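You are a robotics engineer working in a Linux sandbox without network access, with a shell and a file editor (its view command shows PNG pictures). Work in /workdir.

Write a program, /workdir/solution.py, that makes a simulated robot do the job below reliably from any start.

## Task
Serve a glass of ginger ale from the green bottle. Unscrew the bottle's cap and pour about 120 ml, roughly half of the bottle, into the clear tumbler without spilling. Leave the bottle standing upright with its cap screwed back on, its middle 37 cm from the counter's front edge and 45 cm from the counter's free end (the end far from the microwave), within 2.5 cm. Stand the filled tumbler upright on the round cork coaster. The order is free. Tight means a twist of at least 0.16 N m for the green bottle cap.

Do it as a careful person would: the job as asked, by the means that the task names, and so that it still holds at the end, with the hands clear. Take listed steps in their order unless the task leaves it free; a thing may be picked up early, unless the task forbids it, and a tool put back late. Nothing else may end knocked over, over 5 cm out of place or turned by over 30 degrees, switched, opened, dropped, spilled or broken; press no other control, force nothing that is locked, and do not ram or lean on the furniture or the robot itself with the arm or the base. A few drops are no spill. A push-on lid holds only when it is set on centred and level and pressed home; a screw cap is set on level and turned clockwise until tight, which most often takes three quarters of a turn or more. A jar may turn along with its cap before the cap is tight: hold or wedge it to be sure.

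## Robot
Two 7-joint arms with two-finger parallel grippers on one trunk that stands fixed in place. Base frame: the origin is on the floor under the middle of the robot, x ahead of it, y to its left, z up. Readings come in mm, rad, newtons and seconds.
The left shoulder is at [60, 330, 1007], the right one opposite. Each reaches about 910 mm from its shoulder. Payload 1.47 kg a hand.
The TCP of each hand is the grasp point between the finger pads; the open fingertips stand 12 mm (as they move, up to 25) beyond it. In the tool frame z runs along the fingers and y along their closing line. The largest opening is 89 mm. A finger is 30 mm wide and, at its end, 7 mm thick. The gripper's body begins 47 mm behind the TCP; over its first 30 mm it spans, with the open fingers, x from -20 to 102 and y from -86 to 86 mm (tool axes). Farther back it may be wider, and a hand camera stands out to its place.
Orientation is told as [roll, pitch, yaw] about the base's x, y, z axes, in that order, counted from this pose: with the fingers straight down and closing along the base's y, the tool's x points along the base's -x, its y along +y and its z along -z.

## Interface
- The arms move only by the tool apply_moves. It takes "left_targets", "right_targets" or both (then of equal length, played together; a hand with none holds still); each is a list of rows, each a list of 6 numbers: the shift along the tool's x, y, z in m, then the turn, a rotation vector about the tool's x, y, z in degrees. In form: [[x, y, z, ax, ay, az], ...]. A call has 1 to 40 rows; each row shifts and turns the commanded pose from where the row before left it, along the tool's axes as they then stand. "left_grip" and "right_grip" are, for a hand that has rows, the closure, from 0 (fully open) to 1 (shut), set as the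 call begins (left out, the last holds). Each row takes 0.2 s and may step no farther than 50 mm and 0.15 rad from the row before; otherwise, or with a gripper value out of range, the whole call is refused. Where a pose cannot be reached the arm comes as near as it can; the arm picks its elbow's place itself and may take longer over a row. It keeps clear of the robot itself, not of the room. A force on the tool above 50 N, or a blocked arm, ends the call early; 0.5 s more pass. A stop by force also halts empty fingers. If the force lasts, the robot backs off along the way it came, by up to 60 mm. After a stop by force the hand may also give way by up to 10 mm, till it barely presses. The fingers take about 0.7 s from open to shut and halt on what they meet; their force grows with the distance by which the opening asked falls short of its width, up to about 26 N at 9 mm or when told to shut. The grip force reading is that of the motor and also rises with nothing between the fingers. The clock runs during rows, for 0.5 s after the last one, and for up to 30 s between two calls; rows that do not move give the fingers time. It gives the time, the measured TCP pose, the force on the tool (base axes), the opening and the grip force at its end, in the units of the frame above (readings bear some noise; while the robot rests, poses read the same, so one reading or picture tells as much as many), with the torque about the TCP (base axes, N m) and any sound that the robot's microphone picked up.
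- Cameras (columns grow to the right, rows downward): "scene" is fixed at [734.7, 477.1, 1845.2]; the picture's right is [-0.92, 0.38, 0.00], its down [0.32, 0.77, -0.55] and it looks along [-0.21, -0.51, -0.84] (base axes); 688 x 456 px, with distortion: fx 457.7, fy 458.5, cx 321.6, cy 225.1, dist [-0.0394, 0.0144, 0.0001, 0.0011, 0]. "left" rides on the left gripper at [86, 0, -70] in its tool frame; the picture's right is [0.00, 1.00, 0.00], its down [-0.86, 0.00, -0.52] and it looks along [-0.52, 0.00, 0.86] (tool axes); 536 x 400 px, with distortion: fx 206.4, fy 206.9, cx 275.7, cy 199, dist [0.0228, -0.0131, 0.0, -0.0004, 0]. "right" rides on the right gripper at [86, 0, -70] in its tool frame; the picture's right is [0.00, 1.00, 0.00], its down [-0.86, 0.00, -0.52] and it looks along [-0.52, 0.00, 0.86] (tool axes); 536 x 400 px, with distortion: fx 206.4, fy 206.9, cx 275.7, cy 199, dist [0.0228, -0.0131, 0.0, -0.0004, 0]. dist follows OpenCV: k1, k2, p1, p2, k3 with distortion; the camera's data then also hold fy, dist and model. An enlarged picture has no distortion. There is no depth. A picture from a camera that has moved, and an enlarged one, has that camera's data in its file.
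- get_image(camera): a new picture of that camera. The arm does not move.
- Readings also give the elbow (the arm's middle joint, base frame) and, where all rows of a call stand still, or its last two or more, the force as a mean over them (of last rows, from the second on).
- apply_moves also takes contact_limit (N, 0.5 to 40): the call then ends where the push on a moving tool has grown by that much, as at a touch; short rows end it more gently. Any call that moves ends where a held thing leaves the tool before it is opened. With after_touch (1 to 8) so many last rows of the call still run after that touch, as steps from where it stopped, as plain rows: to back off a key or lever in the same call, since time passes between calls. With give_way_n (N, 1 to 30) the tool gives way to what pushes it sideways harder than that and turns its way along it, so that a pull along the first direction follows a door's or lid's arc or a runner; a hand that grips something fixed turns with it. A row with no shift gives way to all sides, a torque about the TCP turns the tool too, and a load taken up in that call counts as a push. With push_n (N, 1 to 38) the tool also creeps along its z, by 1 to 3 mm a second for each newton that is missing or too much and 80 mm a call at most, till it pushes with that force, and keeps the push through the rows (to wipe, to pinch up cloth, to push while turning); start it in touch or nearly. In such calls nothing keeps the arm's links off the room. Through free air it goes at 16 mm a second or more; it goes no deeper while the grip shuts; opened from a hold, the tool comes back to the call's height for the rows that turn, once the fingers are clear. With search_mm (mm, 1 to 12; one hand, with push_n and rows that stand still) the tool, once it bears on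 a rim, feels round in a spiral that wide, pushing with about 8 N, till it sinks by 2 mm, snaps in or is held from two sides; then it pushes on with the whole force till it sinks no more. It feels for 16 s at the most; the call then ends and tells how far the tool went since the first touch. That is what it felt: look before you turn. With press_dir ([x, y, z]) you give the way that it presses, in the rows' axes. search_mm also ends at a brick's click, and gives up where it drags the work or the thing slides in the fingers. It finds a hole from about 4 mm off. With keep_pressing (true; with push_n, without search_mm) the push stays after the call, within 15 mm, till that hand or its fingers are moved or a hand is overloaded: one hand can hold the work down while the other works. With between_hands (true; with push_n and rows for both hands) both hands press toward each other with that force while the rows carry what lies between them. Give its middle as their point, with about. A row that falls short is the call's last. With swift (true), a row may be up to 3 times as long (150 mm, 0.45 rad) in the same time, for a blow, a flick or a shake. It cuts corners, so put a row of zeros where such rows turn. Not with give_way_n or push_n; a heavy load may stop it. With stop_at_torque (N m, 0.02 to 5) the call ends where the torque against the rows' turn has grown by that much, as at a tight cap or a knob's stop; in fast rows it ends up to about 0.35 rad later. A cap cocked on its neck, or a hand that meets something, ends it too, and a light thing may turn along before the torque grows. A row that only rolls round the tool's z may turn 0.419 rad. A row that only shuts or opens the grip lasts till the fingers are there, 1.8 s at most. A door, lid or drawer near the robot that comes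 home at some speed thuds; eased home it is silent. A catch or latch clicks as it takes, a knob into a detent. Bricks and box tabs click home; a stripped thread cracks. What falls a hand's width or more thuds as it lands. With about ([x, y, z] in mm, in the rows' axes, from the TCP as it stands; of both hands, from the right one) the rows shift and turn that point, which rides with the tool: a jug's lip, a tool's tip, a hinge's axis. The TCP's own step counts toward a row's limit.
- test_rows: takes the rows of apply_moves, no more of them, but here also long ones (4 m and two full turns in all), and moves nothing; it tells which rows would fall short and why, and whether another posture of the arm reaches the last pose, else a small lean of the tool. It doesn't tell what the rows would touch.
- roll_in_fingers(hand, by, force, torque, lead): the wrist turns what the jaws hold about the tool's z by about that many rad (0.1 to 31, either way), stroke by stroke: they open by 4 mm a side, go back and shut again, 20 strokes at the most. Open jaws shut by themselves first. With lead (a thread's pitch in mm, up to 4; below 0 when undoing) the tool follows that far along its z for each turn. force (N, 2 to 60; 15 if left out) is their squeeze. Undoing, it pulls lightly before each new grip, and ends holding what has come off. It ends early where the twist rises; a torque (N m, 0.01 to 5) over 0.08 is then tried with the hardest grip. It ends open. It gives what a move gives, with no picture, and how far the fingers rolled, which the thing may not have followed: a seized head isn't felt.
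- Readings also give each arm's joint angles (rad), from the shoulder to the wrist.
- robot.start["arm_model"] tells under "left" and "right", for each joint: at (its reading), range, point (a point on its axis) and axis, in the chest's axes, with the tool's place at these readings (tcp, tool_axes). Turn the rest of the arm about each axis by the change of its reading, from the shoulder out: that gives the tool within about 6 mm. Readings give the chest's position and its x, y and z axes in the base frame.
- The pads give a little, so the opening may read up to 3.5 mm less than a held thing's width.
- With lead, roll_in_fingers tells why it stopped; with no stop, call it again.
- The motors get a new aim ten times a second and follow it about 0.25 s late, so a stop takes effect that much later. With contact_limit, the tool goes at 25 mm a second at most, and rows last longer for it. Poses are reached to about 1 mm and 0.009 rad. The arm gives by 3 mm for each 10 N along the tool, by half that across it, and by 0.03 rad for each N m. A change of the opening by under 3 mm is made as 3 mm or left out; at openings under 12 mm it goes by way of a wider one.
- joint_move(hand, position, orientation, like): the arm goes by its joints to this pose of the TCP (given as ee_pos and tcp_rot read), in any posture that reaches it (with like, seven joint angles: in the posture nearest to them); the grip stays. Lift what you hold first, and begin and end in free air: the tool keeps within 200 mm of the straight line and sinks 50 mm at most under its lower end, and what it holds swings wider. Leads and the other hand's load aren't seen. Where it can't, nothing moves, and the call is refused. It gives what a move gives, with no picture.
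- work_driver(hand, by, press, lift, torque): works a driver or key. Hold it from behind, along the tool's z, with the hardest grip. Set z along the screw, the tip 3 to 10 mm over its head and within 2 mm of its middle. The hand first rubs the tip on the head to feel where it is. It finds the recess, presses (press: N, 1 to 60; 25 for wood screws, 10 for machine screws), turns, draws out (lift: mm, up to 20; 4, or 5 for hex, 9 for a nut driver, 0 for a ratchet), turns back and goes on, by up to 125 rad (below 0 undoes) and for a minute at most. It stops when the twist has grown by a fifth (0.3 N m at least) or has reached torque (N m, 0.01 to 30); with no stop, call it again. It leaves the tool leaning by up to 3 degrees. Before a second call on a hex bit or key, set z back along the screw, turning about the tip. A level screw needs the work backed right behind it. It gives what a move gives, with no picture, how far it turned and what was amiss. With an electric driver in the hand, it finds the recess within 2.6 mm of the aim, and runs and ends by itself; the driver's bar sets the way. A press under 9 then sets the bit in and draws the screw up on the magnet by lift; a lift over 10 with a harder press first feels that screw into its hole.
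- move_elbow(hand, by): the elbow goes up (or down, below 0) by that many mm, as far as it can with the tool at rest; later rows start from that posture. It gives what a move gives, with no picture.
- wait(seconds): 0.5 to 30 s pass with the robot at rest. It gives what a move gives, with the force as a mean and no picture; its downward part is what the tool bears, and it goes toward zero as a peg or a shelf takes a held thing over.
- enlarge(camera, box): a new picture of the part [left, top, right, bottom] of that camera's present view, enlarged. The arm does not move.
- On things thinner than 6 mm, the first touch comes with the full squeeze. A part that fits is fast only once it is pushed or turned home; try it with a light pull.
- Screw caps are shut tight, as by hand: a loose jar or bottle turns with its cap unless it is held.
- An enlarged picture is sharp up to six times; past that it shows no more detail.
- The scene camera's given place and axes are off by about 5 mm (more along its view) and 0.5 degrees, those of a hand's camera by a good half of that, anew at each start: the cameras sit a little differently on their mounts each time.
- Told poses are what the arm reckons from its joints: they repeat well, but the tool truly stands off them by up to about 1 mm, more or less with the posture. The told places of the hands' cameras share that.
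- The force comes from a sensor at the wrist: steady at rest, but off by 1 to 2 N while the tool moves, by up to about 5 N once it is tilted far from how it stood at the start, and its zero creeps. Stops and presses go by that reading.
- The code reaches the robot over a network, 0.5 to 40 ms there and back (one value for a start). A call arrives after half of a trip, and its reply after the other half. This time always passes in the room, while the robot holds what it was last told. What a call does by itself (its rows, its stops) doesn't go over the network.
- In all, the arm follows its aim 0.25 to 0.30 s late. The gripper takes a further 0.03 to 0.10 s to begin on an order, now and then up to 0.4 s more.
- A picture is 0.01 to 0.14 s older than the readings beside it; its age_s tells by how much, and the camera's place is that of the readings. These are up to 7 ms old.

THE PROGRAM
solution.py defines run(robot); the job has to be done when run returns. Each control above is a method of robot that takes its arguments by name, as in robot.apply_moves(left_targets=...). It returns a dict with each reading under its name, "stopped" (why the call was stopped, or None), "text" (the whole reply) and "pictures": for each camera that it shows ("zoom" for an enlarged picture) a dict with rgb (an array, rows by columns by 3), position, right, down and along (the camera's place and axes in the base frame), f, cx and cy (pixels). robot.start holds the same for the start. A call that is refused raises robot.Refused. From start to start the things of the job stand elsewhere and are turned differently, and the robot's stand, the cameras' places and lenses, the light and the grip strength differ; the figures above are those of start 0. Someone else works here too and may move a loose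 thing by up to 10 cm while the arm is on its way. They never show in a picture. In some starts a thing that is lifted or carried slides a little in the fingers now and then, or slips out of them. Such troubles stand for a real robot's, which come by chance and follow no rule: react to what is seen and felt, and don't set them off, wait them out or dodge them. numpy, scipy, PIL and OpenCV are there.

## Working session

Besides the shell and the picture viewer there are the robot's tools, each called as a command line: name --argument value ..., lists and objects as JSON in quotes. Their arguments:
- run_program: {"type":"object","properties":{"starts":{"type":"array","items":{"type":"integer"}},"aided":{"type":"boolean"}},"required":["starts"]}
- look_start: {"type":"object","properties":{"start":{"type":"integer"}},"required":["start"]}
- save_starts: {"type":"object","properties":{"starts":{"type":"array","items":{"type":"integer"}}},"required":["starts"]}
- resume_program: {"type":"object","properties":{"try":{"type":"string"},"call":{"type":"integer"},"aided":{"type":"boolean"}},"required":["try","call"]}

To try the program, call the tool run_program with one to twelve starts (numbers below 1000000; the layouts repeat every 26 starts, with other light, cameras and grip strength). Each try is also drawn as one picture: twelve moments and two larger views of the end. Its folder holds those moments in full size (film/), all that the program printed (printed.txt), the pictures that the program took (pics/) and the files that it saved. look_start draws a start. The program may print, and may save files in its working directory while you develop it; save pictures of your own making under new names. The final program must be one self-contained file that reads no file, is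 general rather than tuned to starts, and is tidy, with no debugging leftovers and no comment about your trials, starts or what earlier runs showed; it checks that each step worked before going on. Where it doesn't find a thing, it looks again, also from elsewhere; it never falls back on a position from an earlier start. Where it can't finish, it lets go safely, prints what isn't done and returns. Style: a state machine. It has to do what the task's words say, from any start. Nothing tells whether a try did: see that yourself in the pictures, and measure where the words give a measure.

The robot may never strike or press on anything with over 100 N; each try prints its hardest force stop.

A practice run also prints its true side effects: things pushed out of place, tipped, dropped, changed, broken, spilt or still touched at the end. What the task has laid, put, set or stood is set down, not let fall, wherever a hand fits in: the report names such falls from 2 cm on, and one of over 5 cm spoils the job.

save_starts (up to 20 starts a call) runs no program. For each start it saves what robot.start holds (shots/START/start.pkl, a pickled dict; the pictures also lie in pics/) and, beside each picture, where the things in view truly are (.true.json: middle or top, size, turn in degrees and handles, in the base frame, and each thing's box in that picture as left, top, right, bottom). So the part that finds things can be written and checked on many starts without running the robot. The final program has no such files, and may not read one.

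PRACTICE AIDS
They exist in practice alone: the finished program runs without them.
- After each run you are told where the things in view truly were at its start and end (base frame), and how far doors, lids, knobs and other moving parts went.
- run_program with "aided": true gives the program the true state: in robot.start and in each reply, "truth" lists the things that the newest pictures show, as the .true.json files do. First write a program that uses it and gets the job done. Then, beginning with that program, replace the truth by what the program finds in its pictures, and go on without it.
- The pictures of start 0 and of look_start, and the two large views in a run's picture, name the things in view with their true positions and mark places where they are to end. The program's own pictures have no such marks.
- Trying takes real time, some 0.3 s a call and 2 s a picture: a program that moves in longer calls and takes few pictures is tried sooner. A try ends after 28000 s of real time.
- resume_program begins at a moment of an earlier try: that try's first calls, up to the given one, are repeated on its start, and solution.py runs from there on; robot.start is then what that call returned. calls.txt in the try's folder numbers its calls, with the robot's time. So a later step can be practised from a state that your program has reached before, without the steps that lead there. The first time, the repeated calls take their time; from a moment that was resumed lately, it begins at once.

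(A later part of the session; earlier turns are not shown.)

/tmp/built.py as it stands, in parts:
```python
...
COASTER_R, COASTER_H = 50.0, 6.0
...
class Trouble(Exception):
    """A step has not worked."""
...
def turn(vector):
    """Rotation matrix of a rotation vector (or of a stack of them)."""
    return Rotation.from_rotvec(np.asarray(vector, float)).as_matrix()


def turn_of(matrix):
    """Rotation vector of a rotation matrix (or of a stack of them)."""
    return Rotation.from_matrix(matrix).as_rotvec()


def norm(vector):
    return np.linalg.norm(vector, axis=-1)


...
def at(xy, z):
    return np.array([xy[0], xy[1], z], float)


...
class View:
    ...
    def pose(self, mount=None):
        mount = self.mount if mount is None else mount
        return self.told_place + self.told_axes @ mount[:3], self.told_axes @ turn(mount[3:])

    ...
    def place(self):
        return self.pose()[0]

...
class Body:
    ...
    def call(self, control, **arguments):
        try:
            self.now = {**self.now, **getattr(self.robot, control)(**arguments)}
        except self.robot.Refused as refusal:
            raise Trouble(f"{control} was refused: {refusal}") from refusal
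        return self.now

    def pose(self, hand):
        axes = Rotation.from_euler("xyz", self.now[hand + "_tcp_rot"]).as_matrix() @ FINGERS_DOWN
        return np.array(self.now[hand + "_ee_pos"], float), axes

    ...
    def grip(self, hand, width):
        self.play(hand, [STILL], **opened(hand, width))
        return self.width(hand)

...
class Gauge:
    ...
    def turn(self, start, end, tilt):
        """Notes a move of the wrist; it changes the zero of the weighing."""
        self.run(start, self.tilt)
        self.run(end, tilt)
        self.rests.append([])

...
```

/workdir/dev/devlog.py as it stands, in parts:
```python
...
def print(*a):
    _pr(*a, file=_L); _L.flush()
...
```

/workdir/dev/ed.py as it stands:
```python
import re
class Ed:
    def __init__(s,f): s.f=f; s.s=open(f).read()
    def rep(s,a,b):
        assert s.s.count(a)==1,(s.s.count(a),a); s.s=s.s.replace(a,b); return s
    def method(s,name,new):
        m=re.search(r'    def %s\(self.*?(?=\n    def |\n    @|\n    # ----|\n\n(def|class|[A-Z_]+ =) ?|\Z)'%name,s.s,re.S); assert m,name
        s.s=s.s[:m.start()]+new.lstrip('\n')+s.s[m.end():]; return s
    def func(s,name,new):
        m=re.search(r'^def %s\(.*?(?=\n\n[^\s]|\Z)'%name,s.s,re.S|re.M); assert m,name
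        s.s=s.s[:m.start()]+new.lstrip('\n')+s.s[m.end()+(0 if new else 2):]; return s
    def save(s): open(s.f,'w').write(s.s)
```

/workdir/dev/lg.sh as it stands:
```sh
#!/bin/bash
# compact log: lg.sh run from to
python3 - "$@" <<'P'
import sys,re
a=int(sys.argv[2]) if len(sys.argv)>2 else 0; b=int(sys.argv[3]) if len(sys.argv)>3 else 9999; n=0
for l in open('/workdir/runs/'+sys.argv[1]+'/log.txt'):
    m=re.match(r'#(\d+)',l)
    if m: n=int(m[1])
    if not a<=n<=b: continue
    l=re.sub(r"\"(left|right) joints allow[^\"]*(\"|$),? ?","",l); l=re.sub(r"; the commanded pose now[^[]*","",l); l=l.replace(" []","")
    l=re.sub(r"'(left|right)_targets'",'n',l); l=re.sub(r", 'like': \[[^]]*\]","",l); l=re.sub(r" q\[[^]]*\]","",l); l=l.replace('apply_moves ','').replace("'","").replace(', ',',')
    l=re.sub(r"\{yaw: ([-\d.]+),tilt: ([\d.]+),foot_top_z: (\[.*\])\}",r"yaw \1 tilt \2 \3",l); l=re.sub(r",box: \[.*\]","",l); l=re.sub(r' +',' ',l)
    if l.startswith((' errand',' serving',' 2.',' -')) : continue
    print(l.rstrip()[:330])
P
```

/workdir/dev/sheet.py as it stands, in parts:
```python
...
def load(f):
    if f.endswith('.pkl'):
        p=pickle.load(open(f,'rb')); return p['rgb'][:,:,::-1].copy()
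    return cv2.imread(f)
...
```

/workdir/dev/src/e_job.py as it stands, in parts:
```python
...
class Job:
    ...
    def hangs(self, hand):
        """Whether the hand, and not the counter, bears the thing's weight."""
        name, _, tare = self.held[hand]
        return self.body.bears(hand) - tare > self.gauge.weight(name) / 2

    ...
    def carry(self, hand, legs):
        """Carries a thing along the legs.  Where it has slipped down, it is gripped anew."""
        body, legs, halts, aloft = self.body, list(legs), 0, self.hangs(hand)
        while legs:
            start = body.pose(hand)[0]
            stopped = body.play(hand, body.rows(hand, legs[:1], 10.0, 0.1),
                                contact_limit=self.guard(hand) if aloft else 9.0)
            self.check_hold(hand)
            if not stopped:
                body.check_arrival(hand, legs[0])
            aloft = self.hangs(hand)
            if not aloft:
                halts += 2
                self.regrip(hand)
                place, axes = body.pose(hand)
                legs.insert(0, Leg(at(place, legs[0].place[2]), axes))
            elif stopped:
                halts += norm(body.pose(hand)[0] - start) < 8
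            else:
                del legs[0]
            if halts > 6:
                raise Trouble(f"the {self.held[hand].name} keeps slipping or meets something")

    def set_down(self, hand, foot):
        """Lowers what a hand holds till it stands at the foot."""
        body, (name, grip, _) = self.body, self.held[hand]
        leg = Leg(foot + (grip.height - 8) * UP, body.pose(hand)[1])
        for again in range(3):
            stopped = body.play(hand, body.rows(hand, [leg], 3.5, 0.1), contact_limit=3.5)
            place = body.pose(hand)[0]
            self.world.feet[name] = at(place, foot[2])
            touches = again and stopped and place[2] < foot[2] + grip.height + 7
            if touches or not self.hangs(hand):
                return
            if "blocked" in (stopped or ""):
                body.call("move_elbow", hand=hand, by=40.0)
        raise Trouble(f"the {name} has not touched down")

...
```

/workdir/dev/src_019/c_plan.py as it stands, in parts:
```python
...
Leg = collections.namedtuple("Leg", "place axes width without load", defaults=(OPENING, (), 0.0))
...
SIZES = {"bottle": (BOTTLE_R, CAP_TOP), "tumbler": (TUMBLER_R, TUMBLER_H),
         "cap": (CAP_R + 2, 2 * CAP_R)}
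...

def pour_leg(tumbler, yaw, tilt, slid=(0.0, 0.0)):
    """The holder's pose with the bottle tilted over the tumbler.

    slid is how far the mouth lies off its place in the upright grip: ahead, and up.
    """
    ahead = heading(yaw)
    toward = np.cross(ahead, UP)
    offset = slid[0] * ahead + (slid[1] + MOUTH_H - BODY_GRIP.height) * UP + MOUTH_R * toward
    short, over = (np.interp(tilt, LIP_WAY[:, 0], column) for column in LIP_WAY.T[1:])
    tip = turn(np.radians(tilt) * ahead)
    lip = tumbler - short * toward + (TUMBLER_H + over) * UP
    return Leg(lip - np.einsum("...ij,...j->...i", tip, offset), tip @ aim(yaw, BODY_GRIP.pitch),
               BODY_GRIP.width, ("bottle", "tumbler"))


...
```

```bash
cd /workdir/dev; ./lg.sh 019_start18 180 235; echo; ./lg.sh 019_start18 40 56
```

```text
#180 t=431.8 (4s) joint_move {hand: left} | l p[348.9,520.5,1215.2] w88.5 F[-0.2,-0.2,0.0] T[0.03,-0.02,-0.01]
#181 t=433.2 (4s) {n: 1,right_grip: 0.0} | r p[461.6,180.0,984.8] w88.8 F[-1.91,-1.81,-4.95] T[0.76,0.2,-0.37]
 truth green bottle [460. 184. 999.] yaw -58.0 tilt 0 [925.0,1074.0]
 truth green bottle cap [ 460. 184. 1070.] yaw 33.0 tilt 0 [1062.0,1077.0]
#182 t=434.5 (4s) {n: 3} | r p[484.9,103.6,991.3] w88.8 F[-1.9,-2.3,-5.3] T[0.82,0.21,-0.41]
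#183 t=434.5 (2s) enlarge {camera: right}
 find bottle 1 [([460.9,183.8,923.9],1.85)]
#184 t=436.0 (3s) {n: 4} | r p[484.7,103.2,1149.5] w88.8 F[-1.7,-1.9,-5.1] T[0.79,0.2,-0.37]
===== decide
 resting namespace(spot=array([445.1 ,438.15,923.95]),yaw=np.float64(69.86223767038004),swing=np.float64(-90.0),cost=np.float64(8.332881712119988))
===== transfer
#185 t=437.7 (5s) joint_move {hand: left} | l p[350.0,519.5,1215.0] w88.5 F[-0.4,-0.2,-0.1] T[0.03,-0.05,0.0]
#186 t=438.9 (3s) joint_move {hand: right} | r p[456.3,103.7,1148.4] w88.8 F[-2.2,-2.0,-3.8] T[0.62,-0.05,-0.33]
#187 t=438.9 (2s) enlarge {camera: right}
 find bottle 1 [([461.1,182.9,923.9],1.7)]
#188 t=440.3 (5s) {n: 4} | r p[456.9,103.2,992.6] w88.8 F[-2.0,-1.8,-3.3] T[0.56,-0.04,-0.29]
#189 t=440.3 (2s) enlarge {camera: right}
 find bottle 1 [([460.8,182.6,923.9],1.82)]
#190 t=444.2 (10s) {n: 8,contact_limit: 4.0} | r p[461.2,182.9,984.7] w88.8 F[-2.0,-2.1,-3.8] T[0.63,-0.04,-0.3]
#191 t=444.2 (1s) enlarge {camera: right}
 find bottle 1 [([460.7,181.8,923.9],1.85),([459.8,179.1,923.9],1.71)]
#192 t=445.5 (2s) wait {seconds: 0.5} | l p[350.0,519.5,1215.0] w88.5 F[-0.3,-0.13,-0.01] T[0.02,-0.04,0.0] | r p[461.1,182.9,984.6] w88.8 F[-1.99,-1.99,-3.88] T[0.62,-0.04,-0.3]
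#193 t=447.2 (5s) {n: 1,right_grip: 1.0} | r p[460.9,183.0,984.6] w52.8 F[-2.11,-2.04,-3.84] T[0.63,-0.06,-0.29]
#194 t=447.2 (2s) enlarge {camera: left}
 find coaster 1 [([530.9,309.0,923.9],1.69)]
#195 t=447.2 (2s) enlarge {camera: right}
 find tumbler 1 [([529.2,300.8,929.9],1.08),([529.2,300.8,929.9],1.08),([511.9,284.1,929.9],0.29),([540.4,302.2,929.9],0.14)]
#196 t=448.7 (3s) wait {seconds: 0.5} | l p[350.0,519.5,1215.0] w88.5 F[-0.27,-0.11,-0.04] T[0.01,-0.03,0.0] | r p[460.9,183.0,984.6] w52.8 F[-2.07,-2.02,-3.91] T[0.62,-0.06,-0.29]
#197 t=450.4 (4s) {n: 3,contact_limit: 9.0} | r p[461.0,182.4,1010.6] w52.8 F[-2.3,-1.9,-5.1] T[0.62,-0.05,-0.34]
 truth green bottle [ 460. 184. 1026.] yaw -57.0 tilt 0 [951.0,1101.0]
 truth green bottle cap [ 460. 183. 1096.] yaw 34.0 tilt 0 [1089.0,1104.0]
#198 t=451.4 (3s) wait {seconds: 0.5} | l p[350.0,519.5,1215.0] w88.5 F[-0.25,-0.09,-0.05] T[0.01,-0.02,-0.01] | r p[461.1,182.3,1010.4] w52.8 F[-2.2,-1.82,-5.12] T[0.61,-0.04,-0.31]
#199 t=453.3 (4s) {n: 21,contact_limit: 1.4} | r p[476.4,161.0,1010.5] w52.8 F[-1.9,-2.2,-5.1] T[0.61,-0.06,-0.29] STOP stopped in row 4 (right hand): the force on the tool changed by as much as was asked["stopped in row 4 (right hand): the force on the tool changed by as much as was asked
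 truth green bottle [ 476. 162. 1026.] yaw -59.0 tilt 0 [951.0,1101.0]
 truth green bottle cap [ 476. 162. 1096.] yaw 32.0 tilt 0 [1089.0,1104.0]
#200 t=454.3 (2s) wait {seconds: 0.5} | l p[350.0,519.5,1215.0] w88.5 F[0.08,-0.19,-0.19] T[0.03,0.02,0.01] | r p[476.3,161.1,1010.6] w52.8 F[-2.3,-1.92,-5.01] T[0.6,-0.06,-0.35]
#201 t=460.9 (16s) {n: 18,contact_limit: 1.4} | r p[560.6,45.4,1010.3] w52.8 F[-2.1,-1.9,-4.5] T[0.52,-0.12,-0.25] STOP stopped in row 16 (right hand): the force on the tool changed by as much as was asked["stopped in row 16 (right hand): the force on the tool changed by as much as was asked
 truth green bottle [ 560. 47. 1025.] yaw -67.0 tilt 0 [951.0,1100.0]
 truth green bottle cap [ 561. 47. 1096.] yaw 24.0 tilt 0 [1088.0,1104.0]
#202 t=461.9 (3s) wait {seconds: 0.5} | l p[350.0,519.5,1215.0] w88.5 F[-0.2,-0.15,-0.15] T[0.02,-0.02,-0.01] | r p[560.5,45.5,1011.2] w52.8 F[-2.14,-1.92,-4.46] T[0.48,-0.11,-0.27]
#203 t=464.5 (6s) {n: 10,contact_limit: 3.5} | r p[560.8,45.6,984.4] w52.8 F[-2.0,-1.7,-3.4] T[0.5,-0.14,-0.26] STOP stopped in row 10 (right hand): the force on the tool changed by as much as was asked["stopped in row 10 (right hand): the force on the tool changed by as much as was asked
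 truth green bottle [ 561. 47. 1000.] yaw -67.0 tilt 0 [925.0,1074.0]
 truth green bottle cap [ 561. 47. 1070.] yaw 24.0 tilt 0 [1062.0,1078.0]
#204 t=465.5 (3s) wait {seconds: 0.5} | l p[350.0,519.5,1215.0] w88.5 F[-0.17,-0.28,-0.24] T[0.05,-0.01,-0.01] | r p[560.8,45.6,984.4] w52.8 F[-2.19,-1.8,-3.26] T[0.52,-0.15,-0.27]
#205 t=466.5 (3s) {n: 1,right_grip: 0.19} | r p[560.8,45.6,984.4] w72.0 F[-2.3,-1.86,-3.27] T[0.52,-0.13,-0.26]
 truth green bottle [561. 48. 999.] yaw -67.0 tilt 0 [925.0,1074.0]
#206 t=466.5 (2s) enlarge {camera: right}
 find bottle 1 [([560.6,44.9,923.9],1.67),([559.4,42.7,923.9],1.57)]
#207 t=467.4 (2s) {n: 1,contact_limit: 4.0} | r p[559.8,44.8,984.6] w72.0 F[-2.2,-2.1,-3.1] T[0.52,-0.11,-0.25]
#208 t=468.5 (2s) wait {seconds: 0.5} | l p[350.0,519.5,1215.0] w88.5 F[-0.16,-0.28,-0.23] T[0.05,-0.02,0.0] | r p[559.8,44.9,984.5] w72.0 F[-2.1,-2.09,-3.25] T[0.51,-0.12,-0.24]
#209 t=470.2 (4s) {n: 1,right_grip: 1.0} | r p[559.9,44.5,985.6] w52.8 F[-2.14,-2.46,-1.68] T[0.54,-0.04,-0.21]
 truth green bottle [ 560. 48. 1000.] yaw -66.0 tilt 0 [925.0,1074.0]
#210 t=471.7 (4s) {n: 3,contact_limit: 9.0} | r p[559.9,44.9,1010.1] w52.5 F[-2.5,-2.0,-4.4] T[0.51,-0.13,-0.3]
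 truth green bottle [ 560. 47. 1024.] yaw -62.0 tilt 0 [949.0,1099.0]
 truth green bottle cap [ 560. 47. 1094.] yaw 28.0 tilt 0 [1087.0,1102.0]
#211 t=472.8 (2s) wait {seconds: 0.5} | l p[350.0,519.5,1215.0] w88.5 F[-0.02,-0.38,-0.27] T[0.06,0.01,-0.01] | r p[560.1,44.8,1010.0] w52.5 F[-2.28,-1.83,-4.54] T[0.52,-0.13,-0.27]
#212 t=474.8 (5s) {n: 4,contact_limit: 1.4} | r p[582.6,16.1,1010.8] w52.5 F[-2.4,-1.8,-4.2] T[0.47,-0.13,-0.29]
 truth green bottle [ 583. 18. 1025.] yaw -64.0 tilt 1 [950.0,1100.0]
 truth green bottle cap [ 582. 18. 1095.] yaw 27.0 tilt 1 [1088.0,1103.0]
#213 t=475.8 (3s) wait {seconds: 0.5} | l p[350.0,519.5,1215.0] w88.5 F[-0.01,-0.28,-0.2] T[0.05,0.0,0.0] | r p[582.3,16.3,1010.7] w52.5 F[-2.62,-1.63,-4.25] T[0.49,-0.14,-0.31]
 truth green bottle [ 582. 19. 1025.] yaw -64.0 tilt 1 [950.0,1100.0]
#214 t=479.9 (10s) {n: 21,contact_limit: 1.4} | r p[628.1,-48.9,1010.7] w52.5 F[-2.4,-1.4,-4.3] T[0.47,-0.16,-0.27] STOP stopped in row 9 (right hand): the force on the tool changed by as much as was asked["stopped in row 9 (right hand): the force on the tool changed by as much as was asked
 truth green bottle [ 628. -46. 1025.] yaw -68.0 tilt 1 [950.0,1099.0]
 truth green bottle cap [ 628. -47. 1095.] yaw 23.0 tilt 1 [1087.0,1103.0]
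#215 t=480.9 (2s) wait {seconds: 0.5} | l p[350.0,519.5,1215.0] w88.5 F[-0.03,-0.1,-0.17] T[0.01,-0.01,0.0] | r p[628.1,-48.7,1010.8] w52.5 F[-2.29,-1.54,-4.19] T[0.45,-0.16,-0.26]
#216 t=486.6 (15s) {n: 13,contact_limit: 1.4} | r p[704.5,-151.7,1011.2] w51.5 F[-2.6,-1.7,-3.4] T[0.35,-0.16,-0.23]
 truth green bottle [ 705. -150. 1025.] yaw -72.0 tilt 0 [950.0,1100.0]
 truth green bottle cap [ 705. -150. 1096.] yaw 19.0 tilt 0 [1088.0,1103.0]
#217 t=487.6 (2s) wait {seconds: 0.5} | l p[350.0,519.5,1215.0] w88.5 F[0.04,-0.32,-0.22] T[0.05,0.02,-0.01] | r p[704.4,-151.4,1011.2] w51.5 F[-2.6,-1.55,-3.52] T[0.36,-0.18,-0.24]
 truth green bottle cap [ 704. -150. 1095.] yaw 19.0 tilt 0 [1088.0,1103.0]
#218 t=490.1 (6s) {n: 10,contact_limit: 3.5} | r p[704.6,-151.1,985.8] w51.5 F[-2.2,-1.8,-2.2] T[0.35,-0.16,-0.19] STOP stopped in row 10 (right hand): the force on the tool changed by as much as was asked["stopped in row 10 (right hand): the force on the tool changed by as much as was asked
 truth green bottle [ 705. -149. 1000.] yaw -72.0 tilt 0 [925.0,1074.0]
 truth green bottle cap [ 705. -150. 1070.] yaw 19.0 tilt 0 [1062.0,1078.0]
#219 t=491.1 (2s) wait {seconds: 0.5} | l p[350.0,519.5,1215.0] w88.5 F[0.01,-0.28,-0.19] T[0.05,0.02,-0.01] | r p[704.6,-151.1,985.8] w51.5 F[-2.12,-1.62,-2.25] T[0.35,-0.17,-0.2]
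#220 t=492.0 (2s) {n: 1,right_grip: 0.19} | r p[704.6,-151.1,985.8] w72.0 F[-2.36,-1.64,-2.35] T[0.37,-0.16,-0.21]
#221 t=492.0 (1s) enlarge {camera: right}
 find bottle 1 [([703.8,-151.9,923.9],1.74),([703.4,-153.6,923.9],1.63)]
#222 t=493.0 (1s) {n: 1,contact_limit: 4.0} | r p[703.4,-152.3,984.9] w72.0 F[-2.1,-1.8,-2.0] T[0.34,-0.14,-0.16]
#223 t=494.1 (2s) wait {seconds: 0.5} | l p[350.0,519.5,1215.0] w88.5 F[0.01,-0.27,-0.19] T[0.03,0.02,0.0] | r p[703.4,-152.2,984.9] w72.0 F[-2.19,-1.88,-2.37] T[0.39,-0.16,-0.15]
#224 t=495.8 (3s) {n: 1,right_grip: 1.0} | r p[703.5,-152.2,984.9] w51.5 F[-2.1,-1.93,-2.3] T[0.39,-0.15,-0.17]
 truth green bottle [ 705. -148. 1000.] yaw -71.0 tilt 0 [925.0,1074.0]
#225 t=497.4 (3s) {n: 3,contact_limit: 9.0} | r p[703.3,-152.3,1011.4] w51.5 F[-2.6,-1.8,-3.8] T[0.39,-0.18,-0.23]
 truth green bottle [ 704. -148. 1026.] yaw -71.0 tilt 0 [951.0,1100.0]
 truth green bottle cap [ 704. -148. 1096.] yaw 20.0 tilt 0 [1089.0,1104.0]
#226 t=498.4 (2s) wait {seconds: 0.5} | l p[350.0,519.5,1215.0] w88.5 F[0.02,-0.28,-0.26] T[0.04,0.0,-0.01] | r p[703.3,-152.3,1011.3] w51.5 F[-2.27,-1.86,-3.79] T[0.4,-0.18,-0.18]
#227 t=499.1 (1s) {n: 1,contact_limit: 1.4} | r p[704.4,-152.2,1010.6] w51.5 F[-2.5,-1.9,-3.9] T[0.4,-0.19,-0.21]
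 truth green bottle [ 705. -148. 1025.] yaw -71.0 tilt 0 [951.0,1100.0]
#228 t=500.1 (2s) wait {seconds: 0.5} | l p[350.0,519.5,1215.0] w88.5 F[0.02,-0.27,-0.29] T[0.04,0.01,0.0] | r p[704.4,-152.2,1010.4] w51.5 F[-2.5,-1.76,-3.89] T[0.41,-0.19,-0.23]
#229 t=502.7 (6s) {n: 10,contact_limit: 3.5} | r p[704.7,-152.2,984.6] w51.5 F[-2.2,-1.9,-2.2] T[0.37,-0.16,-0.18] STOP stopped in row 10 (right hand): the force on the tool changed by as much as was asked["stopped in row 10 (right hand): the force on the tool changed by as much as was asked
 truth green bottle [ 706. -148. 1000.] yaw -71.0 tilt 0 [925.0,1074.0]
 truth green bottle cap [ 706. -148. 1070.] yaw 20.0 tilt 0 [1062.0,1078.0]
#230 t=503.7 (2s) wait {seconds: 0.5} | l p[350.0,519.5,1215.0] w88.5 F[0.05,-0.25,-0.3] T[0.04,0.02,0.0] | r p[704.7,-152.2,984.6] w51.5 F[-1.99,-1.79,-2.41] T[0.39,-0.17,-0.15]
#231 t=504.8 (2s) {n: 1,right_grip: 0.0} | r p[704.7,-152.1,984.6] w88.8 F[-2.24,-1.81,-2.44] T[0.37,-0.17,-0.17]
#232 t=506.0 (2s) {n: 3} | r p[670.5,-224.4,991.5] w88.8 F[-2.0,-1.4,-2.2] T[0.36,-0.16,-0.16]
#233 t=506.0 (1s) enlarge {camera: right}
 find bottle 1 [([705.2,-150.5,923.9],1.88),([705.0,-150.9,923.9],1.75)]
#234 t=507.6 (2s) {n: 4} | r p[670.8,-225.1,1148.9] w88.8 F[-2.5,-1.7,-3.1] T[0.48,-0.23,-0.23]
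===== decide
 resting namespace(spot=array([445.1 ,438.15,923.95]),yaw=np.float64(69.86223767038004),swing=np.float64(-90.0),cost=np.float64(8.332881712119988))
===== inspect
#235 t=508.4 (1s) joint_move {hand: left} | l p[350.0,519.5,1215.0] w88.5 F[-0.1,0.1,-0.1] T[-0.01,-0.02,0.0]

#40 t=90.8 (2s) {n: 3} | l p[498.9,371.9,1149.2] w88.8 F[0.4,0.4,0.0] T[-0.06,0.08,-0.09]
===== decide
 resting None
===== prepare
 resting None
===== transfer
#41 t=98.3 (13s) joint_move {hand: left} | l p[349.9,520.1,1215.1] w88.8 F[0.2,-0.1,0.0] T[0.01,0.03,-0.01]
#42 t=101.5 (6s) joint_move {hand: right} | r p[605.5,-321.7,1148.6] w88.8 F[-2.5,-1.6,-3.1] T[0.51,-0.17,-0.29]
#43 t=101.5 (1s) enlarge {camera: right}
 find bottle 1 [([627.5,-246.1,923.9],1.75)]
#44 t=102.9 (2s) {n: 4} | r p[604.5,-321.2,992.6] w88.8 F[-1.9,-2.0,-2.5] T[0.45,-0.12,-0.2]
#45 t=102.9 (2s) enlarge {camera: right}
 find bottle 1 [([627.4,-246.4,923.9],1.87)]
#46 t=102.9 (2s) enlarge {camera: right}
 level 105.25
#47 t=107.2 (6s) {n: 8,contact_limit: 4.0} | r p[627.7,-247.1,984.8] w88.8 F[-2.5,-1.8,-2.7] T[0.44,-0.16,-0.29]
#48 t=107.2 (2s) enlarge {camera: right}
 find bottle 1 [([626.9,-246.8,923.9],1.9),([626.5,-247.5,923.9],1.77)]
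#49 t=108.4 (2s) wait {seconds: 0.5} | l p[350.0,520.0,1215.1] w88.8 F[-0.19,-0.04,-0.02] T[-0.01,-0.02,0.0] | r p[627.7,-247.4,984.9] w88.8 F[-2.55,-1.86,-2.61] T[0.48,-0.17,-0.29]
#50 t=110.1 (3s) {n: 1,right_grip: 1.0} | r p[627.7,-247.3,985.0] w52.8 F[-2.43,-1.81,-2.63] T[0.45,-0.17,-0.3]
#51 t=110.1 (1s) enlarge {camera: left}
 find coaster 1 [([530.7,308.9,923.9],1.86)]
#52 t=110.1 (2s) enlarge {camera: right}
 find tumbler 1 [([528.9,291.9,929.9],1.19),([525.2,304.1,929.9],0.06),([548.4,301.9,929.9],0.05),([518.3,322.8,929.9],-0.1)]
 !! #52 transfer TROUBLE the tumbler has moved by 17 mm
transfer: the tumbler has moved by 17 mm
===== recover
#53 t=111.6 (3s) {n: 3,contact_limit: 3.5} | r p[627.7,-247.3,985.0] w52.8 F[-2.3,-1.8,-2.3] T[0.46,-0.16,-0.27] STOP stopped in row 3 (right hand): the force on the tool changed by as much as was asked["stopped in row 3 (right hand): the force on the tool changed by as much as was asked
#54 t=112.6 (2s) wait {seconds: 0.5} | l p[350.0,520.0,1215.1] w88.8 F[-0.16,-0.06,-0.11] T[-0.01,-0.01,0.01] | r p[627.7,-247.3,985.0] w52.8 F[-2.19,-1.86,-2.35] T[0.45,-0.16,-0.28]
#55 t=113.8 (2s) {n: 1,right_grip: 0.0} | r p[627.7,-247.3,985.0] w88.8 F[-2.46,-1.84,-2.65] T[0.45,-0.16,-0.27]
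#56 t=115.0 (3s) {n: 3} | r p[605.0,-324.2,992.0] w88.8 F[-2.4,-1.1,-3.3] T[0.53,-0.16,-0.3]
```

```bash
cd /workdir/dev; cat > /tmp/p1.py <<'E'
from ed import Ed
Ed('src/e_job.py').rep('''            touches = again and stopped and place[2] < foot[2] + grip.height + 7
            if touches or not self.hangs(hand):
                return
            if "blocked" in (stopped or ""):
                body.call("move_elbow", hand=hand, by=40.0)
''','''            blocked = "blocked" in (stopped or "")
            if (again and stopped and not blocked) or not self.hangs(hand):
                return
            if blocked:
                body.call("move_elbow", hand=hand, by=40.0)
''').rep('''        body, legs, halts, aloft = self.body, list(legs), 0, self.hangs(hand)
        while legs:
''','''        body, (name, grip, _) = self.body, self.held[hand]
        legs = with_dip(self.world, name, grip, [Leg(*body.pose(hand))] + legs)[1:]
        halts, aloft = 0, self.hangs(hand)
        while legs:
''').rep('''            aloft = self.hangs(hand)
            if not aloft:
                halts += 2
''','''            aloft = self.hangs(hand) and not (stopped and legs[0].place[2] < start[2] - 8)
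            if not aloft:
                halts += 2
''').rep('''raise Trouble(f"the {self.held[hand].name} keeps slipping or meets something")''','''raise Trouble(f"the {name} keeps slipping or meets something")''').save()
Ed('src/c_plan.py').rep('''def pour_leg(tumbler''','''def with_dip(world, name, grip, legs):
    """The legs of a carried thing, with a dip just before they pass over the coaster.

    If it has slid low enough to catch on the coaster's edge, it touches the counter there.
    """
    shares = np.linspace(0, 1, 100)
    for k, (start, end) in enumerate(zip(legs, legs[1:]), 1):
        way = start.place + shares[:, None] * (end.place - start.place)
        gaps = norm((way - world.feet["coaster"])[:, :2]) - COASTER_R - SIZES[name][0]
        if gaps[0] > 0 > gaps.min():
            near = np.argmax(gaps < 12)
            axes = turn(shares[near] * turn_of(end.axes @ start.axes.T)) @ start.axes
            high, low = Leg(way[near], axes), Leg(at(way[near], world.top + grip.height + 12), axes)
            return legs[:k] + [high, low, high] + legs[k:]
    return legs


def pour_leg(tumbler''').save()
E
PYTHONPATH=. python3 /tmp/p1.py; ./mk.sh src/*.py devlog.py; grep -n "self.carry(" src/e_job.py; cat t_plan.py; python3 - <<'E'
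import json,glob
f=sorted(glob.glob('/workdir/shots/*/pics/*scene.true.json'))
print(len(f)); 
for t in json.load(open(f[0])): print(t) if isinstance(t,dict) and any(w in t['name'] for w in ('green','tumbler','coaster')) else None
E
```

```text
ok
576:        self.carry(hand, carry_legs(name, way.grip, stops)[:-1])
580:            self.carry(hand, carry_legs(name, way.grip, [(target, way.last)])[:1])
632:        self.carry(HOLDER, carry_legs("bottle", BODY_GRIP, [(plan.station, plan.first)])[:1]
657:            self.carry(HOLDER, [Leg(at(place, over.place[2]), axes), over])
from load import *
globals().update(build('abc'))
def things(s):
    T={}
    for k in (s%26,s%26+26):
      for c in ['scene','left','right']:
        f=f'/workdir/shots/{k}/pics/000_{c}.true.json'
        if os.path.exists(f):
          for t in json.load(open(f))['things']: T.setdefault(t['name'],t)
    return T
def setup(s):
    st=pickle.load(open(f'../shots/{s}/start.pkl','rb')); T=truth(s)
    arms={h:Arm(st['arm_model'][h],st['chest position'],st['chest axes']) for h in HANDS}
    grid=plan_grid(SURVEY_LOW,SURVEY_HIGH,MAP_STEP,925.); cl=grid[...,1]>620
    cl&=grid[...,0]>T['corner'][0]
    for k,t in things(s).items():
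        if 'centre' in t and t['centre'][2]>925 and not any(w in k for w in ['green','tumbler','coaster']): cl|=norm(grid[...,:2]-t['centre'][:2])<27
    w=World(at(T['corner'],925),cl,{k:at(T[k],925) for k in ['bottle','tumbler','coaster']})
    return Planner(arms),w
def show(p): return None if p is None else {k:(np.round(v,1).tolist() if k!='hand' and k!='grip' else (v if k=='hand' else (v.height,v.pitch))) for k,v in vars(p).items() if k not in('via','posture')}
def sh(p): return None if p is None else '%s %s yaw %d->%d cost %.1f'%(p.hand,p.grip[:2],p.first,getattr(p,'last',getattr(p,'yaw',0)),p.cost)
if __name__=='__main__':
  for s in [int(a) for a in sys.argv[1:]] or range(26):
    P,w=setup(s); t=time.time()
    on=w.feet['coaster']+COASTER_H*UP
    site=P.sites(w)[0]; print(s,{k:v[:2].tolist() for k,v in w.feet.items()},'site',site)
    if norm(site-w.feet['tumbler'])>1: print('   tumbler',sh(P.transfer(w,'tumbler',site,GRIPS['tumbler']))); w=w.supposing(tumbler=site)
    sv=P.serving(w)
    if sv is None: print('   !!!! no serving'); continue
    if norm(sv.station-w.feet['bottle'])>5: print('   fetch',sh(P.transfer(w,'bottle',sv.station,GRIPS['bottle'])))
    w=w.supposing(bottle=sv.station); sv=P.serving(w)
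    print('   serve',sh(sv),sv.station,sv.posture,norm(sv.station-w.feet['bottle']))
    t1=time.time(); r=P.resting(w,sv); print('   rest',r and (r.spot-sv.station,round(r.yaw),r.swing,round(r.cost,1)),round(time.time()-t1,1), r and bool(P.resting(w,sv,r.spot[None])))
    if norm(site-on)>1: print('   tumbler',sh(P.transfer(w,'tumbler',on,GRIPS['tumbler']))); w=w.supposing(tumbler=on)
    print('   place',sh(P.transfer(w,'bottle',w.goal,GRIPS['bottle'])),round(time.time()-t,1))
40
```

run_program --starts '[22,24,40,42,46,47,48,49,52,53,54,55]' --aided true

```text
start 22: the program ran to its end; ended at 495 s after 227 calls; force stops 0; side effects: none; picture: runs/020_start22/film.png
truly, at the start (base frame, mm): green bottle middle [555.0, -312.0, 999.0], turned 29.0 degrees; tumbler middle [505.0, -199.0, 971.0], turned -82.0 degrees; counter top top [685.0, 120.0, 925.0], turned 0.0 degrees; coaster middle [436.0, 189.0, 928.0], turned -1.0 degrees; green bottle cap middle [555.0, -312.0, 1070.0], turned 29.0 degrees; pill bottle cap middle [810.0, 200.0, 1044.0], turned 0.0 degrees
truly, at the end (base frame, mm): green bottle middle [705.0, -99.0, 999.0], turned -30.0 degrees; tumbler middle [436.0, 188.0, 977.0], turned -82.0 degrees; counter top top [685.0, 120.0, 925.0], turned 0.0 degrees; coaster middle [436.0, 189.0, 928.0], turned -2.0 degrees; soup can lid middle [500.0, 854.0, 1027.0], turned -10.0 degrees; soup can middle [500.0, 854.0, 976.0], turned -10.0 degrees
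poured 121.0 level 104.0 V0 222.4
end t=494 real=1797 calls=227 setbacks=0 []

start 24: the program ran to its end; ended at 476 s after 201 calls; force stops 0; side effects: none; picture: runs/020_start24/film.png
truly, at the start (base frame, mm): green bottle middle [683.0, -244.0, 999.0], turned -22.0 degrees; tumbler middle [729.0, -44.0, 971.0], turned -26.0 degrees; counter top top [685.0, -30.0, 925.0], turned 0.0 degrees; coaster middle [395.0, 112.0, 928.0], turned 144.0 degrees
truly, at the end (base frame, mm): green bottle middle [705.0, -246.0, 999.0], turned -63.0 degrees; tumbler middle [397.0, 115.0, 977.0], turned -27.0 degrees; counter top top [685.0, -30.0, 925.0], turned 0.0 degrees; coaster middle [395.0, 112.0, 928.0], turned 144.0 degrees; soup can lid middle [500.0, 704.0, 1027.0], turned -10.0 degrees; soup can middle [500.0, 704.0, 976.0], turned -10.0 degrees; sugar jar cap middle [526.0, 831.0, 1032.0], turned 8.0 degrees; sugar jar middle [526.0, 831.0, 981.0], turned 8.0 degrees
truly, parts that move: soup can ring pull turns from 0 (shut) to 90 (open) degrees: -0 at the start, -0 to -0 on the way, -0 at the end
poured 121.0 level 105.25 V0 224.4
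end t=476 real=1569 calls=201 setbacks=0 []

start 40: the program ran to its end; ended at 174 s after 115 calls; force stops 0; side effects: none; picture: runs/020_start40/film.png
truly, at the start (base frame, mm): green bottle middle [729.0, -221.0, 999.0], turned -73.0 degrees; tumbler middle [597.0, -29.0, 971.0], turned -50.0 degrees; counter top top [735.0, 120.0, 925.0], turned 0.0 degrees; coaster middle [524.0, 162.0, 928.0], turned 24.0 degrees
truly, at the end (base frame, mm): green bottle middle [489.0, 31.0, 999.0], turned -72.0 degrees; tumbler middle [525.0, 161.0, 977.0], turned -36.0 degrees; counter top top [735.0, 120.0, 925.0], turned 0.0 degrees; coaster middle [524.0, 162.0, 928.0], turned 24.0 degrees; green bottle cap middle [489.0, 31.0, 1070.0], turned -72.0 degrees; soup can lid middle [550.0, 854.0, 1027.0], turned -10.0 degrees
truly, parts that move: top counter drawer slides from 0 (shut) to 400 (open) mm: 0 at the start, 0 to 0 on the way, 0 at the end; second counter drawer slides from 0 (shut) to 400 (open) mm: 0 at the start, 0 to 0 on the way, 0 at the end; soup can ring pull turns from 0 (shut) to 90 (open) degrees: -0 at the start, -0 to -0 on the way, -0 at the end
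end t=123 real=548 calls=115 setbacks=15 ['the pour (0 ml are in the tumbler)', 'the bottle is not at its place']

start 42: the program ran to its end; ended at 466 s after 197 calls; force stops 0; side effects: none; picture: runs/020_start42/film.png
truly, at the start (base frame, mm): green bottle middle [897.0, -240.0, 999.0], turned -35.0 degrees; tumbler middle [559.0, -178.0, 971.0], turned -104.0 degrees; counter top top [735.0, 120.0, 925.0], turned 0.0 degrees; coaster middle [801.0, 101.0, 928.0], turned 24.0 degrees
truly, at the end (base frame, mm): green bottle middle [756.0, -97.0, 999.0], turned 8.0 degrees; tumbler middle [802.0, 100.0, 977.0], turned -107.0 degrees; counter top top [735.0, 120.0, 925.0], turned 0.0 degrees; coaster middle [801.0, 101.0, 928.0], turned 24.0 degrees; soup can lid middle [550.0, 854.0, 1027.0], turned -10.0 degrees
truly, parts that move: top counter drawer slides from 0 (shut) to 400 (open) mm: 0 at the start, 0 to 0 on the way, 0 at the end
poured 121.5 level 122.5 V0 243.7
end t=466 real=1561 calls=197 setbacks=0 []

start 46: the program ran to its end; ended at 436 s after 198 calls; force stops 0; side effects: none; picture: runs/020_start46/film.png
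truly, at the start (base frame, mm): green bottle middle [709.0, -214.0, 999.0], turned 107.0 degrees; tumbler middle [481.0, 203.0, 971.0], turned 88.0 degrees; counter top top [685.0, 170.0, 925.0], turned 0.0 degrees; coaster middle [585.0, 54.0, 928.0], turned -157.0 degrees
truly, at the end (base frame, mm): green bottle middle [705.0, -47.0, 999.0], turned 107.0 degrees; tumbler middle [583.0, 50.0, 977.0], turned 72.0 degrees; counter top top [685.0, 170.0, 925.0], turned 0.0 degrees; coaster middle [585.0, 54.0, 928.0], turned -157.0 degrees
truly, parts that move: second counter drawer slides from 0 (shut) to 400 (open) mm: 0 at the start, 0 to 0 on the way, 0 at the end
poured 120.3 level 105.25 V0 224.6
end t=435 real=1463 calls=198 setbacks=0 []

start 47: the program ran to its end; ended at 511 s after 254 calls; force stops 0; side effects: none; picture: runs/020_start47/film.png
truly, at the start (base frame, mm): green bottle middle [651.0, 67.0, 999.0], turned -3.0 degrees; tumbler middle [478.0, -116.0, 971.0], turned 119.0 degrees; counter top top [735.0, 120.0, 925.0], turned 0.0 degrees; coaster middle [594.0, 491.0, 928.0], turned -81.0 degrees
truly, at the end (base frame, mm): green bottle middle [757.0, -100.0, 999.0], turned -24.0 degrees; tumbler middle [594.0, 488.0, 977.0], turned 121.0 degrees; counter top top [735.0, 120.0, 925.0], turned 0.0 degrees; coaster middle [594.0, 491.0, 928.0], turned -81.0 degrees
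truly, parts that move: top counter drawer slides from 0 (shut) to 400 (open) mm: 0 at the start, 0 to 0 on the way, 0 at the end
poured 121.2 level 105.25 V0 223.5
end t=510 real=1807 calls=254 setbacks=10 []

start 48: the program ran to its end; ended at 496 s after 225 calls; force stops 0; side effects: none; picture: runs/020_start48/film.png
truly, at the start (base frame, mm): green bottle middle [555.0, -312.0, 999.0], turned 29.0 degrees; tumbler middle [505.0, -199.0, 971.0], turned -82.0 degrees; counter top top [685.0, 120.0, 925.0], turned 0.0 degrees; coaster middle [436.0, 189.0, 928.0], turned -1.0 degrees; green bottle cap middle [555.0, -312.0, 1070.0], turned 29.0 degrees
truly, at the end (base frame, mm): green bottle middle [706.0, -98.0, 999.0], turned -1.0 degrees; tumbler middle [437.0, 186.0, 977.0], turned -82.0 degrees; counter top top [685.0, 120.0, 925.0], turned 0.0 degrees; coaster middle [436.0, 189.0, 928.0], turned -1.0 degrees
poured 120.7 level 104.0 V0 220.0
end t=495 real=1756 calls=225 setbacks=0 []

start 49: the program ran to its end; ended at 522 s after 235 calls; force stops 0; side effects: none; picture: runs/020_start49/film.png
truly, at the start (base frame, mm): green bottle middle [746.0, -278.0, 999.0], turned -125.0 degrees; tumbler middle [494.0, -226.0, 971.0], turned 28.0 degrees; counter top top [685.0, -30.0, 925.0], turned 0.0 degrees; coaster middle [382.0, 223.0, 928.0], turned 70.0 degrees
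truly, at the end (base frame, mm): green bottle middle [705.0, -249.0, 999.0], turned -135.0 degrees; tumbler middle [379.0, 221.0, 977.0], turned 36.0 degrees; counter top top [685.0, -30.0, 925.0], turned 0.0 degrees; coaster middle [382.0, 223.0, 928.0], turned 70.0 degrees; soup can middle [500.0, 704.0, 976.0], turned -10.0 degrees
poured 121.2 level 105.5 V0 222.0
end t=521 real=1902 calls=235 setbacks=1 []

start 52: the program ran to its end; ended at 508 s after 211 calls; force stops 0; side effects: none; picture: runs/020_start52/film.png
truly, at the start (base frame, mm): green bottle middle [699.0, -309.0, 999.0], turned -24.0 degrees; tumbler middle [545.0, -47.0, 971.0], turned 110.0 degrees; counter top top [685.0, -30.0, 925.0], turned 0.0 degrees; coaster middle [438.0, 301.0, 928.0], turned -22.0 degrees
truly, at the end (base frame, mm): green bottle middle [704.0, -249.0, 999.0], turned -54.0 degrees; tumbler middle [438.0, 300.0, 977.0], turned 144.0 degrees; counter top top [685.0, -30.0, 925.0], turned 0.0 degrees; coaster middle [438.0, 301.0, 928.0], turned -22.0 degrees; soup can middle [500.0, 704.0, 976.0], turned -10.0 degrees
truly, parts that move: second counter drawer slides from 0 (shut) to 400 (open) mm: 0 at the start, 0 to 0 on the way, 0 at the end; top counter drawer slides from 0 (shut) to 400 (open) mm: 0 at the start, 0 to 0 on the way, 0 at the end
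poured 121.6 level 105.5 V0 223.8
end t=507 real=1745 calls=211 setbacks=0 []

start 53: the program ran to its end; ended at 493 s after 235 calls; force stops 0; side effects: none; picture: runs/020_start53/film.png
truly, at the start (base frame, mm): green bottle middle [748.0, -195.0, 999.0], turned -1.0 degrees; tumbler middle [544.0, -180.0, 971.0], turned -122.0 degrees; counter top top [735.0, 120.0, 925.0], turned 0.0 degrees; coaster middle [467.0, 244.0, 928.0], turned 164.0 degrees
truly, at the end (base frame, mm): green bottle middle [755.0, -96.0, 999.0], turned -4.0 degrees; tumbler middle [468.0, 242.0, 977.0], turned -117.0 degrees; counter top top [735.0, 120.0, 925.0], turned 0.0 degrees; coaster middle [467.0, 244.0, 928.0], turned 164.0 degrees
truly, parts that move: top counter drawer slides from 0 (shut) to 400 (open) mm: 0 at the start, 0 to 0 on the way, 0 at the end
poured 120.2 level 105.25 V0 223.8
end t=492 real=1793 calls=235 setbacks=0 []

start 54: the program ran to its end; ended at 537 s after 229 calls; force stops 0; side effects: none; picture: runs/020_start54/film.png
truly, at the start (base frame, mm): green bottle middle [714.0, -432.0, 999.0], turned -120.0 degrees; tumbler middle [730.0, -322.0, 971.0], turned -102.0 degrees; counter top top [735.0, 120.0, 925.0], turned 0.0 degrees; coaster middle [498.0, 3.0, 928.0], turned -165.0 degrees
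truly, at the end (base frame, mm): green bottle middle [757.0, -98.0, 999.0], turned -95.0 degrees; tumbler middle [497.0, 5.0, 977.0], turned -32.0 degrees; counter top top [735.0, 120.0, 925.0], turned 0.0 degrees; coaster middle [498.0, 3.0, 928.0], turned -165.0 degrees
truly, parts that move: top counter drawer slides from 0 (shut) to 400 (open) mm: 0 at the start, 0 to 0 on the way, 0 at the end
poured 121.4 level 105.5 V0 224.6
end t=536 real=1847 calls=229 setbacks=0 []

start 55: the program ran to its end; ended at 466 s after 205 calls; force stops 0; side effects: none; picture: runs/020_start55/film.png
truly, at the start (base frame, mm): green bottle middle [815.0, -49.0, 999.0], turned 84.0 degrees; tumbler middle [698.0, 22.0, 971.0], turned 124.0 degrees; counter top top [685.0, 370.0, 925.0], turned 0.0 degrees; coaster middle [413.0, 54.0, 928.0], turned 38.0 degrees
truly, at the end (base frame, mm): green bottle middle [663.0, 151.0, 999.0], turned 94.0 degrees; tumbler middle [414.0, 54.0, 977.0], turned 172.0 degrees; counter top top [685.0, 370.0, 925.0], turned 0.0 degrees; coaster middle [413.0, 54.0, 928.0], turned 38.0 degrees
poured 121.4 level 105.25 V0 224.7
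end t=466 real=1602 calls=205 setbacks=0 []
```

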